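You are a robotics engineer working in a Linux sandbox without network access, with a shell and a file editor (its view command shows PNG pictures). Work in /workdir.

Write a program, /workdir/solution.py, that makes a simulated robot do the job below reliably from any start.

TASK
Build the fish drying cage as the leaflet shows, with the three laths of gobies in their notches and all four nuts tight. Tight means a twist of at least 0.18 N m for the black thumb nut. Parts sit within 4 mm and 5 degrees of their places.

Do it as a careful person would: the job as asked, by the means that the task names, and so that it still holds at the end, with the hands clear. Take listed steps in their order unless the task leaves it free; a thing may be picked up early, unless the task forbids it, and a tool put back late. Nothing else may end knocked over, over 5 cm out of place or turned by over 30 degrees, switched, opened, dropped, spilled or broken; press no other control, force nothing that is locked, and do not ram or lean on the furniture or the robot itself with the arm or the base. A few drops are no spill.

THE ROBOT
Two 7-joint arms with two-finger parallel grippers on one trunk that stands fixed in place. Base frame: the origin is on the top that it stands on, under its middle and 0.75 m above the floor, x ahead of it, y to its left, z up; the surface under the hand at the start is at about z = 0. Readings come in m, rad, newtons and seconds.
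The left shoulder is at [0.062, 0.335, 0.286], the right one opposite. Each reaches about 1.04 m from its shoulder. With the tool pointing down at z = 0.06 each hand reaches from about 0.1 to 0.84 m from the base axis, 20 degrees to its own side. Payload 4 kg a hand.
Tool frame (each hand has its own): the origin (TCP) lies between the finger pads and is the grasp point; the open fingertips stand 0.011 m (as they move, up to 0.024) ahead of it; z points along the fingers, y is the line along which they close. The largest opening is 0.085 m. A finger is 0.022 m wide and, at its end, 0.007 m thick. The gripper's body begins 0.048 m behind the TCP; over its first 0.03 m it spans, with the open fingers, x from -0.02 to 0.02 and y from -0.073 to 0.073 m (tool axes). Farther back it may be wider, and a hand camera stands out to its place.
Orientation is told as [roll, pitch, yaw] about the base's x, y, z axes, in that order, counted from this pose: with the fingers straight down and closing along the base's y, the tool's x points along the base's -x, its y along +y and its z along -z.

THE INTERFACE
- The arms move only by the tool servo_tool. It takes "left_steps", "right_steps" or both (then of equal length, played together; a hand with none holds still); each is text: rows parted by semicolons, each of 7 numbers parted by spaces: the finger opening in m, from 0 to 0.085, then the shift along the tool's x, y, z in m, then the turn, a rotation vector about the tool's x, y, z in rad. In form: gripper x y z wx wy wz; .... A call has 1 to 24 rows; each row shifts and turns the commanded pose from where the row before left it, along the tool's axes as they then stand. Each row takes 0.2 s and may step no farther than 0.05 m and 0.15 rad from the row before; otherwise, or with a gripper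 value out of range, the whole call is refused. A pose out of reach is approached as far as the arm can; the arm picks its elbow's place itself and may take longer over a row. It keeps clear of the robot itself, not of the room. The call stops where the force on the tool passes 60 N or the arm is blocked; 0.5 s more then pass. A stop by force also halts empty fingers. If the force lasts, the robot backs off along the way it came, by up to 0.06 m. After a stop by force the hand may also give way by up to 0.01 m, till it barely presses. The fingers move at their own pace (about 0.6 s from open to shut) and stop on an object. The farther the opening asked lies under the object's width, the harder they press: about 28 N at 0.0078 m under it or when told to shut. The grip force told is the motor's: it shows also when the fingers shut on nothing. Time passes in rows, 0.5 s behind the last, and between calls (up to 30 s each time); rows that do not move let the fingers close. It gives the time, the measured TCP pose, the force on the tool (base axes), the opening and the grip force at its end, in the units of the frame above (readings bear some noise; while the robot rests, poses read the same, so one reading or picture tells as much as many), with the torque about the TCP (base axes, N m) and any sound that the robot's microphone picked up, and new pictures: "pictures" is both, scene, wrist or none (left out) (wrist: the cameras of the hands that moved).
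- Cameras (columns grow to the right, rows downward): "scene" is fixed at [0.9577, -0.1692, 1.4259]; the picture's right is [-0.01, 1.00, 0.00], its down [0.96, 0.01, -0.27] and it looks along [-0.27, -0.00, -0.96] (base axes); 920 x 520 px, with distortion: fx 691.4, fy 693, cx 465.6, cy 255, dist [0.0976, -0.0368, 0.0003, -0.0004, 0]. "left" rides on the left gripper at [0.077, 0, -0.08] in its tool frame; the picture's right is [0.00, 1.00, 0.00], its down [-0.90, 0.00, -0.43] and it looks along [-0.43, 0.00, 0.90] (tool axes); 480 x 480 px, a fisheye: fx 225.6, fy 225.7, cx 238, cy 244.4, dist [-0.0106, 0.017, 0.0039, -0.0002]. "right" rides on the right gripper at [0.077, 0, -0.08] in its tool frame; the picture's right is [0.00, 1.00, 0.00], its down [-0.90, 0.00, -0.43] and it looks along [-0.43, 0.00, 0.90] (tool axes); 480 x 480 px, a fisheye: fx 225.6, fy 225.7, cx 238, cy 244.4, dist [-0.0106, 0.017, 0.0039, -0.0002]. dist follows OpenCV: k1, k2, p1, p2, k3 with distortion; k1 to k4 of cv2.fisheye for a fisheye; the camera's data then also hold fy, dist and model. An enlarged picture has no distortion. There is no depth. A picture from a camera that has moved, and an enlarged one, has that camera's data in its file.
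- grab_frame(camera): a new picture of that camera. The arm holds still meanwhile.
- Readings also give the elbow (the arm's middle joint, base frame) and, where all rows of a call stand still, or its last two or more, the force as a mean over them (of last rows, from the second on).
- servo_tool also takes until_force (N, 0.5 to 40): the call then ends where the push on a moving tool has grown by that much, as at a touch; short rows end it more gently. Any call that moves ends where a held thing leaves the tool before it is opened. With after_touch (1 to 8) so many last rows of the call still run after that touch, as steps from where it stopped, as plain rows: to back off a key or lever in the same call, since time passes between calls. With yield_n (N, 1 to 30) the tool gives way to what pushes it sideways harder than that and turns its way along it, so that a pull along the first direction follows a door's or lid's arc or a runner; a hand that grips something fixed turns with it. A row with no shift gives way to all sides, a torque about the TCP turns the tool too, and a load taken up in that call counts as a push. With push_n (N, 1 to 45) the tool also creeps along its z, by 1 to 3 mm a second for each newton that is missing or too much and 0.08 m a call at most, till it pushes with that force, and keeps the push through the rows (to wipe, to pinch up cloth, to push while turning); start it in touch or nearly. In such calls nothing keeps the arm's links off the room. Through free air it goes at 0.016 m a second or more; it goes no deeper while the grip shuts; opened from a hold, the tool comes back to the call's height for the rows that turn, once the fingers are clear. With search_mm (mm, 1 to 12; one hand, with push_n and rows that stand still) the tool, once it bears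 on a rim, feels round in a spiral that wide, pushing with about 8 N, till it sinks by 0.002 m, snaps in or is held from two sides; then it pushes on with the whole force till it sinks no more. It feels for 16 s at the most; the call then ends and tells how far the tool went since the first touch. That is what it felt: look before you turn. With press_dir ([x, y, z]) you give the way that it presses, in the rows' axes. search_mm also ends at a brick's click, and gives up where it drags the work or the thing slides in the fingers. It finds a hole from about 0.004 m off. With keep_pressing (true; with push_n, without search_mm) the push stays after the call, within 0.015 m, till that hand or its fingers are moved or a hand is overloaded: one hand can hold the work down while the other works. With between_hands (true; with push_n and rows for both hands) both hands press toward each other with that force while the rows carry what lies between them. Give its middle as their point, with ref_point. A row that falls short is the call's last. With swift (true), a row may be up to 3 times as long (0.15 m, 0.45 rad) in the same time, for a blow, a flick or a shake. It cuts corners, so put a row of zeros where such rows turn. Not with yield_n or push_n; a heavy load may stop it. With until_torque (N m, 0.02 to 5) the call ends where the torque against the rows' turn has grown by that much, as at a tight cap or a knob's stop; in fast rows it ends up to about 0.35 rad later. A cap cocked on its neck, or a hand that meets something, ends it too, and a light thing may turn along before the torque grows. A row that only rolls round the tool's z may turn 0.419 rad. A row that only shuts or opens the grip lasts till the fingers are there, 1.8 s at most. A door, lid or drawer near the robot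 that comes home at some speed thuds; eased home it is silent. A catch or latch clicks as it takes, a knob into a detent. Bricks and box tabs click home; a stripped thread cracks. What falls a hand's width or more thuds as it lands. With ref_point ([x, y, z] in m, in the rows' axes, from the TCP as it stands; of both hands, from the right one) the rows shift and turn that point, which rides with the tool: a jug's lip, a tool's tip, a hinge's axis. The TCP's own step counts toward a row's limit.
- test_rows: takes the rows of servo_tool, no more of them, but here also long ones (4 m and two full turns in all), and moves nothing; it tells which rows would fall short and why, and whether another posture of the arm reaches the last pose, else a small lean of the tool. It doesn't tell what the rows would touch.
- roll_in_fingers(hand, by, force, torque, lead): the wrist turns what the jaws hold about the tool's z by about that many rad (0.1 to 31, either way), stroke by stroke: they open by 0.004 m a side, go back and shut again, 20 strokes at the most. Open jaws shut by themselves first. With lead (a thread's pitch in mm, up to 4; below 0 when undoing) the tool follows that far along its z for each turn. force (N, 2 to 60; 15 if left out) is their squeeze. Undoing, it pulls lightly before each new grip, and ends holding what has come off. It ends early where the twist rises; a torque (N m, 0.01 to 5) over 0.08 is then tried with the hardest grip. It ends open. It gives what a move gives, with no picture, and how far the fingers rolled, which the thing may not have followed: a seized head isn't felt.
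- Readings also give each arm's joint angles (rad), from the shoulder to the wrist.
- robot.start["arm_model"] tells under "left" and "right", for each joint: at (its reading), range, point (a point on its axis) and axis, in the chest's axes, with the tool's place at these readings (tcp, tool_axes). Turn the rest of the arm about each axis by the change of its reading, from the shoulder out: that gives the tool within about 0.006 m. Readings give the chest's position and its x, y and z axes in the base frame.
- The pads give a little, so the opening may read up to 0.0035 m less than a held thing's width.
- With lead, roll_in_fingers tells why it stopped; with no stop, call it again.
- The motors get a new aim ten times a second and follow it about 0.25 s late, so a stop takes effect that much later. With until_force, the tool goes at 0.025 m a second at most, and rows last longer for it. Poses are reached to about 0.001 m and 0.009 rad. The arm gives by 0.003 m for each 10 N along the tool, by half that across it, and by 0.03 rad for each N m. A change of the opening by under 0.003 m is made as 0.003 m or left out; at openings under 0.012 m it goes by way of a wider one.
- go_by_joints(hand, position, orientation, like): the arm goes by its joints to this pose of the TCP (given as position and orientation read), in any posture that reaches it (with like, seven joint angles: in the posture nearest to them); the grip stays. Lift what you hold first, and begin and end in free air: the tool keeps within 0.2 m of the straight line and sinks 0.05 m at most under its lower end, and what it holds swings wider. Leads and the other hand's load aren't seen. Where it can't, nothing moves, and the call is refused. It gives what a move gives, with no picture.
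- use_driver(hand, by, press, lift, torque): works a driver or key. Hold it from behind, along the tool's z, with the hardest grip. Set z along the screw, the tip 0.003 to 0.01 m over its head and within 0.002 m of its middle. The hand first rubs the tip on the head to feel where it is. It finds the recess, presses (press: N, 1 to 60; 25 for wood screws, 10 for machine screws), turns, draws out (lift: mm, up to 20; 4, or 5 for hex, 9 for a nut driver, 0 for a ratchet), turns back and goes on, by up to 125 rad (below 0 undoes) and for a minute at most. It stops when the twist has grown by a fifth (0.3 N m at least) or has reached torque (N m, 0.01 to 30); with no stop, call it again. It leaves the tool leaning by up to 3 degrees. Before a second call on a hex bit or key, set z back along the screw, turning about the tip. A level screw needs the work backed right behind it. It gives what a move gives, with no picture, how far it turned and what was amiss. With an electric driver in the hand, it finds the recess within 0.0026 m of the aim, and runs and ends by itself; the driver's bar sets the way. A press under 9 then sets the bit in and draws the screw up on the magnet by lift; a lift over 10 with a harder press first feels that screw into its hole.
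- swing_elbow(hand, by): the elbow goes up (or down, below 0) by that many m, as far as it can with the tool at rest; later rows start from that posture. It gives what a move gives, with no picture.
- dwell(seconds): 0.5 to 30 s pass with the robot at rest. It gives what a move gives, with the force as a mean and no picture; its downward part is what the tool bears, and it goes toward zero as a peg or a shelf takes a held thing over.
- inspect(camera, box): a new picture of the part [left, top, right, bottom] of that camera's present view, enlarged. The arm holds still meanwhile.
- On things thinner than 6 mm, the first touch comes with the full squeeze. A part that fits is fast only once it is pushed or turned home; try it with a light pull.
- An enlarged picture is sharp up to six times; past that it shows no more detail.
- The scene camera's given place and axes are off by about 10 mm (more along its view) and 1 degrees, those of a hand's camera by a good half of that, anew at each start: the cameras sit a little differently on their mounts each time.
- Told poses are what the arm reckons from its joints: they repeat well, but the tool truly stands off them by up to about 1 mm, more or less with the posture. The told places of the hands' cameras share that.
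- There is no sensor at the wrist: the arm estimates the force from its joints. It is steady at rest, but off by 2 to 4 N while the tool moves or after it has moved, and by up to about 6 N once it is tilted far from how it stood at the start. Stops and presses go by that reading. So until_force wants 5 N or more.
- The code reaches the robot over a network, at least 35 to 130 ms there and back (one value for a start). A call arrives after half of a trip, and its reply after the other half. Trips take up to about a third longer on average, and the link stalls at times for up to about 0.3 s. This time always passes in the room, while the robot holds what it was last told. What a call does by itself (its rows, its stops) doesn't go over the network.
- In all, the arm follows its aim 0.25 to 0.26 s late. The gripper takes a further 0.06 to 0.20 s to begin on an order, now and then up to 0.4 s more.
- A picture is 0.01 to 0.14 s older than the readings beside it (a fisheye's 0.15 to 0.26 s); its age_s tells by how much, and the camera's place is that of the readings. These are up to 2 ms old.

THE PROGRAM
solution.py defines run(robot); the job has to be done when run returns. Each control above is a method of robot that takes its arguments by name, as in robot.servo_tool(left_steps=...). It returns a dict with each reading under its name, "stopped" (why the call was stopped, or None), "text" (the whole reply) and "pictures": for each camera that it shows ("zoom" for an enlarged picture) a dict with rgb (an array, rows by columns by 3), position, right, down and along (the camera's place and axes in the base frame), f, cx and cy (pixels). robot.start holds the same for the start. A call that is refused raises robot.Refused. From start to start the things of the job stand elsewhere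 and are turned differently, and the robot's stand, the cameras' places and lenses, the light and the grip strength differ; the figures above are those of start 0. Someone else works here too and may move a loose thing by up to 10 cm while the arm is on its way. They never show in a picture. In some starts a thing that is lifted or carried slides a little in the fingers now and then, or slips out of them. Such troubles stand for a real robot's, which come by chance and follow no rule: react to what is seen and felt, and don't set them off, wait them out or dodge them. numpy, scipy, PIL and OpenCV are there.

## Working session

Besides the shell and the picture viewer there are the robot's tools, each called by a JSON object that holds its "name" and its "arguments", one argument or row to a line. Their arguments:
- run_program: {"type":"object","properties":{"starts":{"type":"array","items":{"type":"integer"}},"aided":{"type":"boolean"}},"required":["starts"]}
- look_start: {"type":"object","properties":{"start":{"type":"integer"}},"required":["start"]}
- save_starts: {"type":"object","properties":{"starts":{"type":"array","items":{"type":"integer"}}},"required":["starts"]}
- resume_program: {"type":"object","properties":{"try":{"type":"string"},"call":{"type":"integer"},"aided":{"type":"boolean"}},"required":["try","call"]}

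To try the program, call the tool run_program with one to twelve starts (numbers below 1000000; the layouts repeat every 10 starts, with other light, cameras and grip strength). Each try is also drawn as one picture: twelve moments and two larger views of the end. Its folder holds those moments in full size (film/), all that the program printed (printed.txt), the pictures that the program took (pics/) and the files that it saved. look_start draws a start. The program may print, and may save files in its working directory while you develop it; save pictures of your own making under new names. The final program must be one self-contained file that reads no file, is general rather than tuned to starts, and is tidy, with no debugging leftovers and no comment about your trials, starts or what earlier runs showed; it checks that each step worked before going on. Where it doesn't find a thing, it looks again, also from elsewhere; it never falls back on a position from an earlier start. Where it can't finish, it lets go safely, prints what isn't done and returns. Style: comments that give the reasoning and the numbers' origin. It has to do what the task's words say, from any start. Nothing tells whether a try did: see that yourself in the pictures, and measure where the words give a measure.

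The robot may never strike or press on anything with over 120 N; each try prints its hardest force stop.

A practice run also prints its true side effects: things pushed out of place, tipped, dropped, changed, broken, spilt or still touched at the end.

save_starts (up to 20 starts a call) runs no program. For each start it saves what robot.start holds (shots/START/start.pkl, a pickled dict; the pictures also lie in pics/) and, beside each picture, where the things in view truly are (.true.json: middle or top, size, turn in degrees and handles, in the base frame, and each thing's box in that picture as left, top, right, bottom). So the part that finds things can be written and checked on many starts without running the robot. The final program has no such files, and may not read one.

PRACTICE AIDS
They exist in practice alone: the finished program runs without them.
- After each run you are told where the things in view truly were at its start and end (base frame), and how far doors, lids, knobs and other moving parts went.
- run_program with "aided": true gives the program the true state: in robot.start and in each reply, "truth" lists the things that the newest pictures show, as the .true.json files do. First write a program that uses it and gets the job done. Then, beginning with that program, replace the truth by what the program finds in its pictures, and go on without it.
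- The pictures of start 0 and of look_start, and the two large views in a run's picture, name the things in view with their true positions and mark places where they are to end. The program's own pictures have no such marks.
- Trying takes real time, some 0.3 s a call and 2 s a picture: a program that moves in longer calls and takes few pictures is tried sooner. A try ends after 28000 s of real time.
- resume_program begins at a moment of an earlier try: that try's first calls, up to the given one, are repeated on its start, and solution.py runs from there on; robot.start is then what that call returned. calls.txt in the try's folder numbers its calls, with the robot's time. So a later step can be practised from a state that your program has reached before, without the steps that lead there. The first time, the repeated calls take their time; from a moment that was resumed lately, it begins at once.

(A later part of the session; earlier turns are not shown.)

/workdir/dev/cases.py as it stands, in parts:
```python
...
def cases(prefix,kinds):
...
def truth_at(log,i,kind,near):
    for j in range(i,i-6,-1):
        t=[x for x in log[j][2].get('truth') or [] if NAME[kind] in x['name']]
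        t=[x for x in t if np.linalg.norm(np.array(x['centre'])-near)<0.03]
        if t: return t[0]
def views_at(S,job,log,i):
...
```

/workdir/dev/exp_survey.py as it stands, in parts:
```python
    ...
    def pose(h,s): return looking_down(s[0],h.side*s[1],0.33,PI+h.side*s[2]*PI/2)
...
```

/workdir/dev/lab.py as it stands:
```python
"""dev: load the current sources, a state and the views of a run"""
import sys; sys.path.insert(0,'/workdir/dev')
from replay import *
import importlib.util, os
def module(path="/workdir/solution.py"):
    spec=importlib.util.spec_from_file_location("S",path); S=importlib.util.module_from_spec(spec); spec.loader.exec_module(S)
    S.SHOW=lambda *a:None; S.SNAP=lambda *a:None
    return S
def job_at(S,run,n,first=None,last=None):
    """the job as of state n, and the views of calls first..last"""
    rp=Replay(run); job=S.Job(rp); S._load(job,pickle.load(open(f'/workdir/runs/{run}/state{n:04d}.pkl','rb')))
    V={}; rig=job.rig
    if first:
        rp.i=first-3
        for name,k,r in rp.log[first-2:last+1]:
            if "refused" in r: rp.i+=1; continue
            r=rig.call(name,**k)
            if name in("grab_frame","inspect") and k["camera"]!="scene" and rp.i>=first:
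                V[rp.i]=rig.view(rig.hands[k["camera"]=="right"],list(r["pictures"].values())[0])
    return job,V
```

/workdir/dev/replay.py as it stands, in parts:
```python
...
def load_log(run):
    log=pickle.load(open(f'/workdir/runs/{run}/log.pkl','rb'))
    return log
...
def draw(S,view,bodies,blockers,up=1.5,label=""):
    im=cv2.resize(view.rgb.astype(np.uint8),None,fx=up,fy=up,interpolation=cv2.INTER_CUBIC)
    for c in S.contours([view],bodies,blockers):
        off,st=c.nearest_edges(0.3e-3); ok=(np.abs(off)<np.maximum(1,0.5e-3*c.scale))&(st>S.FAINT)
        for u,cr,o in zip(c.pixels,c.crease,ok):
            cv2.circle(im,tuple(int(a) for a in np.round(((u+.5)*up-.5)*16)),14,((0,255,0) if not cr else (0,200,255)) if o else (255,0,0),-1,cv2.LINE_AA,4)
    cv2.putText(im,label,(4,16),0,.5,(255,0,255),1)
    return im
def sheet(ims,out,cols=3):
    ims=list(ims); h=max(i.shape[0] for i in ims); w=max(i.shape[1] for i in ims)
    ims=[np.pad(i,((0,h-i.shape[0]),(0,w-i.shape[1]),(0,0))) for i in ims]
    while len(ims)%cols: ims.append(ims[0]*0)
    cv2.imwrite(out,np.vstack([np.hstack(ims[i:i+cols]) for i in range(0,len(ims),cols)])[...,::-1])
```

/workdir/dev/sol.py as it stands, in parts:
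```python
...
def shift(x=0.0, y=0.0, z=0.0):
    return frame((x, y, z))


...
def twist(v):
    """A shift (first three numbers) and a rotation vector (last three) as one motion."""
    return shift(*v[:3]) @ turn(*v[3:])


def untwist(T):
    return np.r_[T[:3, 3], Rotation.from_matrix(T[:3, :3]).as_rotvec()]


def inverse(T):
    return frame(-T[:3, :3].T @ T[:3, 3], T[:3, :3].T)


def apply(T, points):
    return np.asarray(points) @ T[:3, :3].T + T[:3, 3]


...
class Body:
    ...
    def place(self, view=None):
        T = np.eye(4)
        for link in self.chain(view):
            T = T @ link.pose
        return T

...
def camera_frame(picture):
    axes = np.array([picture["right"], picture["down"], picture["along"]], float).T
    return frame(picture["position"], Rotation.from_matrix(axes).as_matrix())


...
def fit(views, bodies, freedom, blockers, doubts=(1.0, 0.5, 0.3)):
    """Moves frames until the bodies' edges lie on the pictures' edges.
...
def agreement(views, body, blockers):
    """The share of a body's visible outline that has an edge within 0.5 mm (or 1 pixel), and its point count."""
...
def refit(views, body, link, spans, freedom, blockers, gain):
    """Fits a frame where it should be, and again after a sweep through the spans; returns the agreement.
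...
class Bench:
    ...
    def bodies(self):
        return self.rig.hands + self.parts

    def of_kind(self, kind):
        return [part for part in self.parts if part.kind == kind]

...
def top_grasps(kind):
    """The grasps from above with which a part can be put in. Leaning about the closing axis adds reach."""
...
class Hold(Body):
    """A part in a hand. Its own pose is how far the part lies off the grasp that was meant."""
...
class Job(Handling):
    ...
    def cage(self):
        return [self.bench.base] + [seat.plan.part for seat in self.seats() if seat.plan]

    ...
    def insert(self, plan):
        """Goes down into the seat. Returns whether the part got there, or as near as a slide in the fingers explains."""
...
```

```bash
cd /workdir; cat > dev/t10.py <<'E'
from cases import *
S=module(); np.set_printoptions(precision=1,suppress=True,linewidth=200); E={}
import time; t0=time.time()
kinds=sys.argv[1].split(',')
def variant(name,V,hold,B):
    pivot=0 if hold.grasp.width<0.01 else 80
    if name=='a':
        for _ in range(2): s=S.refit(V,hold.part,hold,(2,0,10,0,pivot,0),(0.3,0.2,0.2,3,2,2),B,0.03)
    if name=='b':
        for _ in range(2): s=S.refit(V,hold.part,hold,(0,0,10,0,pivot,0),(0.3,0.2,2,3,2,2),B,0.01)
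    if name=='c':
        first=hold.pose; R=[]
        for dz in range(0,22,3):
            hold.pose=first@S.shift(z=dz*1e-3); S.fit(V,[hold.part],{hold:(0.3,0.2,1.5,3,2,2)},B,(1.0,0.7,0.5,0.3)); R.append((S.agreement(V,hold.part,B)[0]+0.02*(dz==0),hold.pose))
        s,hold.pose=max(R,key=lambda r:r[0])
    return s
for c in list(cases('017',kinds))+list(cases('015',kinds)):
    job,_=job_at(S,c['run'],c['state']); log=job.rig.robot.log; hand=job.rig.hands[c['hand']=='right']
    part=min(job.bench.of_kind(c['kind']),key=lambda p:np.linalg.norm(p.place()[:3,3]-c['at']))
    V=views_at(S,job,log,c['held']); part.pose[:3,3]=c['at']
    g=min(S.top_grasps(c['kind']),key=lambda g:np.abs((part.pose@g.pose)[:3,:3]-hand.pose[:3,:3]).sum())
    hold=hand.load=S.Hold(hand,part,g); hold.pose=S.twist(c['h0']); B=job.bench.bodies()
    S.refit(V,part,hold,(4,0,0,0,0,0),(1,0.4,0.1,3,1,4),B,0.01); h0=hold.pose
    def err(i):
        mid=S.apply(part.place(),part.shape.middle); t=truth_at(log,i,c['kind'],mid)
        return hand.pose[:3,:3].T@(mid-t['centre'])*1e3 if t else np.full(3,np.nan)
    e0=err(c['held'])
    V=views_at(S,job,log,c['far']); hold.pose=h0; slide=e0-err(c['far']); out=[]
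    for name in 'abc':
        hold.pose=h0; s=variant(name,V,hold,B); e=err(c['far']); E.setdefault(name,[]).append([*e,s]); out.append((name,round(float(s),2),(e-e0*(0,0,1))[[0,2]]))
    if abs(slide[2])>2 or abs(e0[0])>1.8 or max(np.abs(o[2]).max() for o in out)>2.2: print(c['run'],c['far'],c['kind'],'e0',e0,'slide %.1f'%slide[2],*[f"{a} {b} {d}" for a,b,d in out])
for n in E: A=np.array(E[n]); print(n,len(A),np.nanmean(A,0),np.nanstd(A,0),np.percentile(A[:,3],[0,10,50])*100)
E
cd dev; (python3 t10.py "long panel,short panel" > /tmp/o1 2>&1 &  python3 t10.py "lath,post" > /tmp/o2 2>&1; wait); cat /tmp/o1 /tmp/o2
```

```text
017_start61 215 short panel e0 [-0.8  0.2  0.6] slide 0.6 a 0.9 [-1.1 -0.7] b 0.89 [-0.8 -2.4] c 0.91 [-0.9 -1.6]
017_start62 280 short panel e0 [-0.1 -0.2  0.2] slide 0.4 a 0.95 [-0.3 -0.5] b 0.95 [ 0.  -2.9] c 0.96 [-0.1 -2.3]
017_start62 338 long panel e0 [-2.8  0.3  2.3] slide -0.7 a 0.91 [-1.   0.8] b 0.86 [-3.   0.8] c 0.91 [-2.3  5.3]
017_start64 223 short panel e0 [-0.2 -1.7 -0.8] slide 3.9 a 0.99 [ 0.9 -3.9] b 0.99 [ 0.9 -3.9] c 1.01 [ 0.9 -3.5]
017_start64 266 short panel e0 [-0.3 -0.7 -0.8] slide 0.3 a 1.0 [ 0.8 -0.5] b 0.99 [ 1.3 -3.3] c 1.01 [ 1.1 -2.3]
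017_start64 349 long panel e0 [-0.4 -1.9  0.2] slide 13.6 a 0.96 [ 0.4 -3. ] b 0.99 [ 0.5 -1.6] c 0.99 [ 0.5 -1.6]
017_start69 226 short panel e0 [-0.9 -2.   0.3] slide -0.0 a 0.99 [ 0.5 -0.1] b 0.99 [ 0.6 -2.6] c 1.01 [ 0.5 -2.1]
017_start69 273 short panel e0 [-0.8 -1.4  1. ] slide 1.0 a 0.99 [ 0.3 -1.1] b 0.99 [ 0.6 -3.8] c 1.01 [ 0.6 -3.2]
015_start23 256 short panel e0 [-0.1 -0.1  1.2] slide 18.2 a 0.96 [ 0.3 -8. ] b 0.96 [ 0.1 -6.3] c 0.98 [ 0.4 -9.3]
015_start26 260 short panel e0 [-0.1 -0.6  0.5] slide 0.3 a 0.98 [-0.4 -0.4] b 0.97 [-0.1 -3.1] c 0.99 [-0.3 -1.3]
015_start27 285 short panel e0 [-0.5  0.3  0.4] slide 0.5 a 0.91 [-0.5 -0.5] b 0.91 [-0.5 -1. ] c 0.93 [-0.8  2.3]
015_start27 348 short panel e0 [-0.5  0.1  0.5] slide 6.7 a 0.9 [ 0.1 -6.4] b 0.92 [-0.5 -0.2] c 0.94 [-0.4 -1. ]
015_start32 308 long panel e0 [-0.7 -0.  -0. ] slide 3.9 a 0.85 [ 0.4 -4. ] b 0.94 [-0.7  0.4] c 0.96 [-0.7  0.2]
015_start32 346 long panel e0 [-0.6 -0.6  0.3] slide 3.5 a 0.86 [ 0.4 -3.6] b 0.95 [-0.4  0.2] c 0.97 [-0.4  0.1]
a 69 [-0.2  0.  -0.3  1. ] [0.5 0.6 1.5 0. ] [83.  90.8 97.4]
b 69 [-0.2  0.  -0.5  1. ] [0.6 0.6 1.3 0. ] [81.4 91.5 97.5]
c 69 [-0.2  0.  -0.3  1. ] [0.5 0.5 1.6 0. ] [90.6 94.  99.3]
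017_start60 444 lath e0 [-0.9  1.   0.6] slide -0.2 a 0.95 [-0.3  0.2] b 0.95 [-0.2  0.1] c 0.99 [-0.5  3.8]
017_start62 191 post e0 [-0.5  0.5  2.2] slide 4.3 a 0.91 [-0.2 -4.2] b 0.99 [-0.5 -1.8] c 1.02 [-0.6 -1.6]
017_start65 418 lath e0 [-0.4  0.8  0.6] slide 3.9 a 0.88 [-0.2 -3.8] b 0.91 [-0.1  0.9] c 0.93 [-0.1 -0.4]
017_start65 453 lath e0 [-1.2  0.3  0.5] slide -0.4 a 0.97 [-0.7  0.3] b 0.97 [-0.7  0.1] c 1.0 [-0.7  6.9]
017_start66 481 lath e0 [-1.   0.9  0.4] slide -0.2 a 0.98 [0.4 0.2] b 0.98 [0.3 1.3] c 0.97 [-1.   2.7]
017_start68 384 lath e0 [1.  0.2 0.1] slide -0.5 a 0.96 [-1.5  0.5] b 0.99 [-1.4  1.7] c 0.99 [-1.5  3.1]
017_start68 418 lath e0 [-1.3 -0.2  0.1] slide -0.2 a 0.95 [-1.   0.2] b 0.98 [-1.   2.1] c 0.99 [-1.   3.7]
017_start68 451 lath e0 [1.  0.3 1.3] slide -0.3 a 0.98 [-1.6  0.3] b 0.99 [-1.5  1.6] c 1.0 [-1.5  5.9]
017_start69 399 lath e0 [-1.5 -0.5 -0.2] slide -0.8 a 0.92 [0.2 0.9] b 0.93 [0.1 1.2] c 0.97 [0.9 5.2]
017_start69 433 lath e0 [0.4 1.3 0.2] slide -0.4 a 0.98 [0.8 0.5] b 0.99 [0.8 2.4] c 1.0 [0.8 0.7]
017_start70 38 post e0 [-0.8 -0.5  0.9] slide 13.7 a 0.97 [-1.2  1.2] b 0.66 [  0.5 -13.3] c 0.97 [-0.6  0. ]
017_start70 469 lath e0 [-0.8 -0.4  0.8] slide 2.7 a 0.99 [-0.5 -2.6] b 0.99 [-0.5 -0.5] c 1.01 [-0.5 -1.4]
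015_start20 488 lath e0 [-1.  -0.4  1.1] slide -0.6 a 0.96 [-1.   0.6] b 0.96 [-1.  -0.1] c 0.98 [-1.   4.9]
015_start23 38 post e0 [-0.9  0.5  0.4] slide 3.0 a 0.96 [-1.2  0.3] b 0.95 [-1.  0.] c 0.98 [-1.  0.]
015_start27 196 post e0 [1.  0.7 1.5] slide 3.7 a 0.95 [ 0.8 -0.5] b 0.95 [ 0.9 -0.6] c 0.96 [ 0.8 -0.5]
015_start29 492 lath e0 [-2.1  0.4  6.3] slide -0.4 a 0.99 [-2.6  0.4] b 0.99 [-2.6 -1.7] c 1.01 [-2.6 -0.6]
015_start31 168 post e0 [-0.6  0.1  0.6] slide 3.0 a 0.96 [-0.2 -1.8] b 0.97 [-0.5 -1.3] c 0.99 [-0.5 -1.2]
015_start32 462 lath e0 [-0.7  0.8  0.1] slide 6.0 a 0.98 [1.5 3.9] b 0.94 [-0.7 -0.2] c 0.97 [0.1 5.7]
a 109 [-0.5  0.   0.4  1. ] [0.7 0.6 1.2 0. ] [87.9 93.3 98. ]
b 109 [-0.5  0.   0.3  1. ] [0.7 0.6 1.5 0. ] [66.2 93.  98.6]
c 109 [-0.6  0.   0.8  1. ] [0.7 0.6 1.6 0. ] [ 92.2  95.7 100.1]
```

```bash
cd /workdir/dev; cat > /tmp/q3.py <<'E'
import sys; sys.path.insert(0,'/workdir/dev')
from lab import *
S=module(); np.set_printoptions(precision=1,suppress=True,linewidth=200)
for run,st,a,b in (('017_start64',375,411,432),('017_start60',536,620,637)):
    job,V=job_at(S,run,st,a,b); V=list(V.values()); B=job.bench.bodies(); cage=job.cage()
    print([ (c.kind[:6],round(S.agreement(V,c,B)[0],2)) for c in cage])
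    print('per view',[round(S.agreement([v],cage[0],B)[0],2) for v in V])
    links={v.hands[v.camera.parent]:(1,1,1,4,4,4) for v in V}; before={l:l.pose for l in links}
    S.fit(V,job.bench.parts,links,B,(1.5,1,0.7,0.5,0.3))
    for l in links: print(S.untwist(S.inverse(before[l])@l.pose)*1e3)
    print([ (c.kind[:6],round(S.agreement(V,c,B)[0],2)) for c in cage])
sheet([draw(S,v,job.bench.parts,B,1.3) for v in V[2:6]],'/tmp/a.png',2)
E
python3 /tmp/q3.py | sed 's/np.float64//g'
```

```text
[('base', (0.55)), ('post', (0.57)), ('post', (0.55)), ('post', (0.56)), ('post', (0.64)), ('short ', (0.52)), ('short ', (0.58)), ('long p', (0.56)), ('long p', (0.51))]
per view [(0.85), (0.11), (0.66), (0.38), (0.62), (0.65), (0.59), (0.46), (0.57), (0.58)]
[ 0.8  0.4 -0.2  1.   3.7  0.7]
[ 1.1 -0.5 -0.1 -7.3 -2.1 -0.9]
[ 1.2  0.8  0.6  2.2 -5.8 -0.6]
[-0.1  0.1 -0.   4.1  0.9 -1.2]
[ 0.6 -0.7  1.  -0.1  3.1  0.5]
[('base', (0.71)), ('post', (0.73)), ('post', (0.79)), ('post', (0.82)), ('post', (0.74)), ('short ', (0.78)), ('short ', (0.82)), ('long p', (0.68)), ('long p', (0.74))]
[('base', (0.69)), ('post', (0.69)), ('post', (0.6)), ('post', (0.62)), ('post', (0.62)), ('short ', (0.63)), ('short ', (0.64)), ('long p', (0.61)), ('long p', (0.55)), ('lath', (0.61)), ('lath', (0.58)), ('lath', (0.63))]
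per view [(0.85), (0.89), (0.84), (0.92), (0.69), (0.46), (0.76), (0.6), (0.72), (0.33)]
[ 0.7 -0.5  0.8 -2.7  0.3  1.2]
[ 1.   0.   0.9 -0.5 -4.2  0.9]
[ 0.4 -0.2  0.2 -0.1  0.8  0.5]
[ 0.5 -0.1  0.8  2.3 -2.2  0.2]
[ 0.5 -0.   0.5  1.7  1.1  2.9]
[('base', (0.72)), ('post', (0.69)), ('post', (0.71)), ('post', (0.77)), ('post', (0.74)), ('short ', (0.8)), ('short ', (0.91)), ('long p', (0.75)), ('long p', (0.8)), ('lath', (0.76)), ('lath', (0.84)), ('lath', (0.89))]
```

View /tmp/a.png

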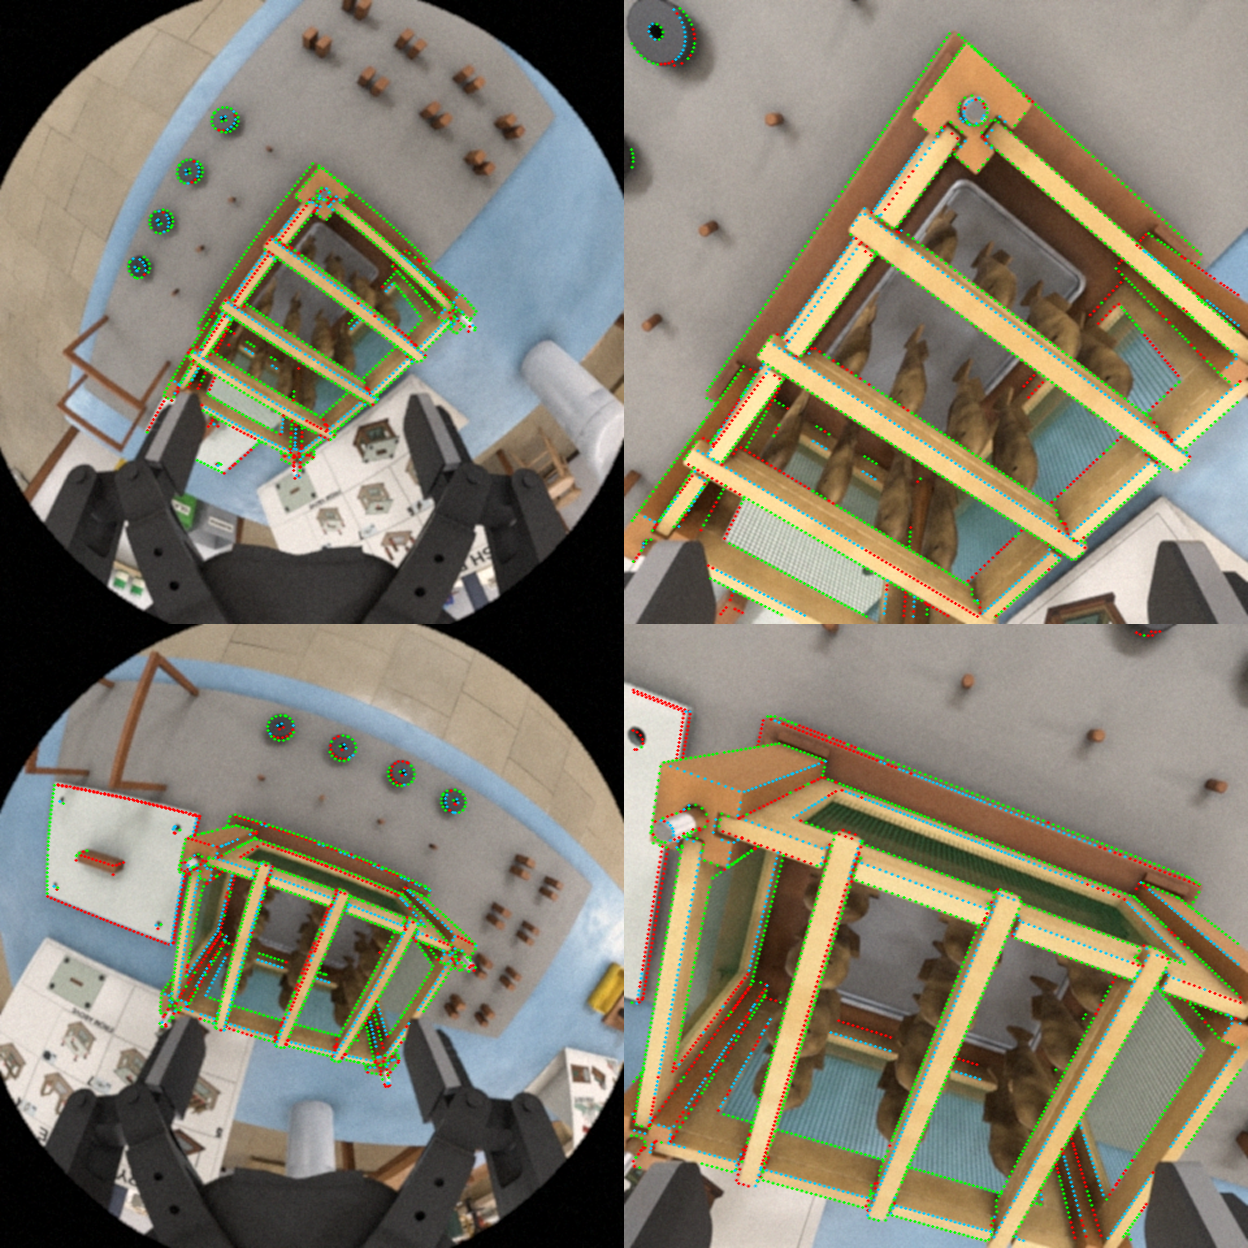

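```bash
cd /workdir/dev; cat > /tmp/q4.py <<'E'
import sys; sys.path.insert(0,'/workdir/dev')
from lab import *
S=module(); np.set_printoptions(precision=1,suppress=True,linewidth=200)
for run,a,b in (('017_start64',411,432),('017_start60',620,637),('017_start60',503,520)):
    log=load_log(run); last=None
    for i in range(a,b+1):
        n,k,r=log[i]
        if r.get('pictures'):
            p=list(r['pictures'].values())[0]; T=S.camera_frame(p)
            print(i,n,p.get('age_s'),S.untwist(S.inverse(last)@T)*1e3 if n=='inspect' else '',k.get('box'),round(p['f']),round(p['cx']),round(p['cy'])); last=T
        else: print(i,n,len((k.get('left_steps') or k.get('right_steps') or '').split(';')),r['t'])
E
python3 /tmp/q4.py | head -60
```

```text
411 servo_tool 1 533.2
412 swing_elbow 1 535.1
413 servo_tool 24 540.6
414 servo_tool 17 544.7
415 grab_frame 0.217  None 226 238 244
416 inspect 0.187 [ 0.   0.   0.  -0.1  0.  -0. ] [136, 123, 336, 323] 450 245 298
417 servo_tool 1 545.8
418 swing_elbow 1 547.6
419 servo_tool 14 551.1
420 grab_frame 0.191  None 226 238 244
421 inspect 0.185 [ 0.   0.  -0.1  0.1 -0.1 -0. ] [136, 122, 336, 322] 450 245 300
422 servo_tool 14 554.8
423 grab_frame 0.217  None 226 238 244
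424 inspect 0.21 [ 0.  -0.  -0.1  0.1 -0.   0.1] [139, 122, 339, 322] 450 237 300
425 servo_tool 14 558.6
426 grab_frame 0.205  None 226 238 244
427 inspect 0.208 [ 0.  0.  0.  0. -0. -0.] [141, 124, 341, 324] 451 232 295
428 servo_tool 1 559.8
429 swing_elbow 1 561.2
430 servo_tool 14 564.6
431 grab_frame 0.193  None 226 238 244
432 inspect 0.186 [-0.  -0.   0.1  0.  -0.   0.1] [137, 126, 337, 326] 453 243 290
620 servo_tool 17 755.0
621 servo_tool 20 760.0
622 grab_frame 0.191  None 226 238 244
623 inspect 0.171 [ 0.   0.   0.  -0.   0.  -0.1] [137, 126, 337, 326] 453 243 290
624 servo_tool 1 761.0
625 swing_elbow 1 762.5
626 servo_tool 14 765.8
627 grab_frame 0.19  None 226 238 244
628 inspect 0.193 [ 0.   0.   0.   0.  -0.1  0. ] [136, 126, 336, 326] 453 245 290
629 servo_tool 14 769.3
630 grab_frame 0.186  None 226 238 244
631 inspect 0.166 [ 0.   0.   0.   0.1 -0.1  0. ] [137, 127, 337, 327] 454 243 287
632 servo_tool 14 772.9
633 grab_frame 0.192  None 226 238 244
634 inspect 0.182 [ 0.   0.   0.  -0.  -0.1  0. ] [135, 126, 335, 326] 453 248 290
635 servo_tool 14 776.4
636 grab_frame 0.188  None 226 238 244
637 inspect 0.178 [ 0.1 -0.  -0.   0.  -0.   0.1] [137, 125, 337, 325] 452 242 292Traceback (most recent call last):
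  File "/tmp/q4.py", line 10, in <module>
    print(i,n,p.get('age_s'),S.untwist(S.inverse(last)@T)*1e3 if n=='inspect' else '',k.get('box'),round(p['f']),round(p['cx']),round(p['cy'])); last=T
                                       ~~~~~~~~~^^^^^^
  File "/workdir/solution.py", line 47, in inverse
    return frame(-T[:3, :3].T @ T[:3, 3], T[:3, :3].T)
                  ~^^^^^^^^
TypeError: 'NoneType' object is not subscriptable
```

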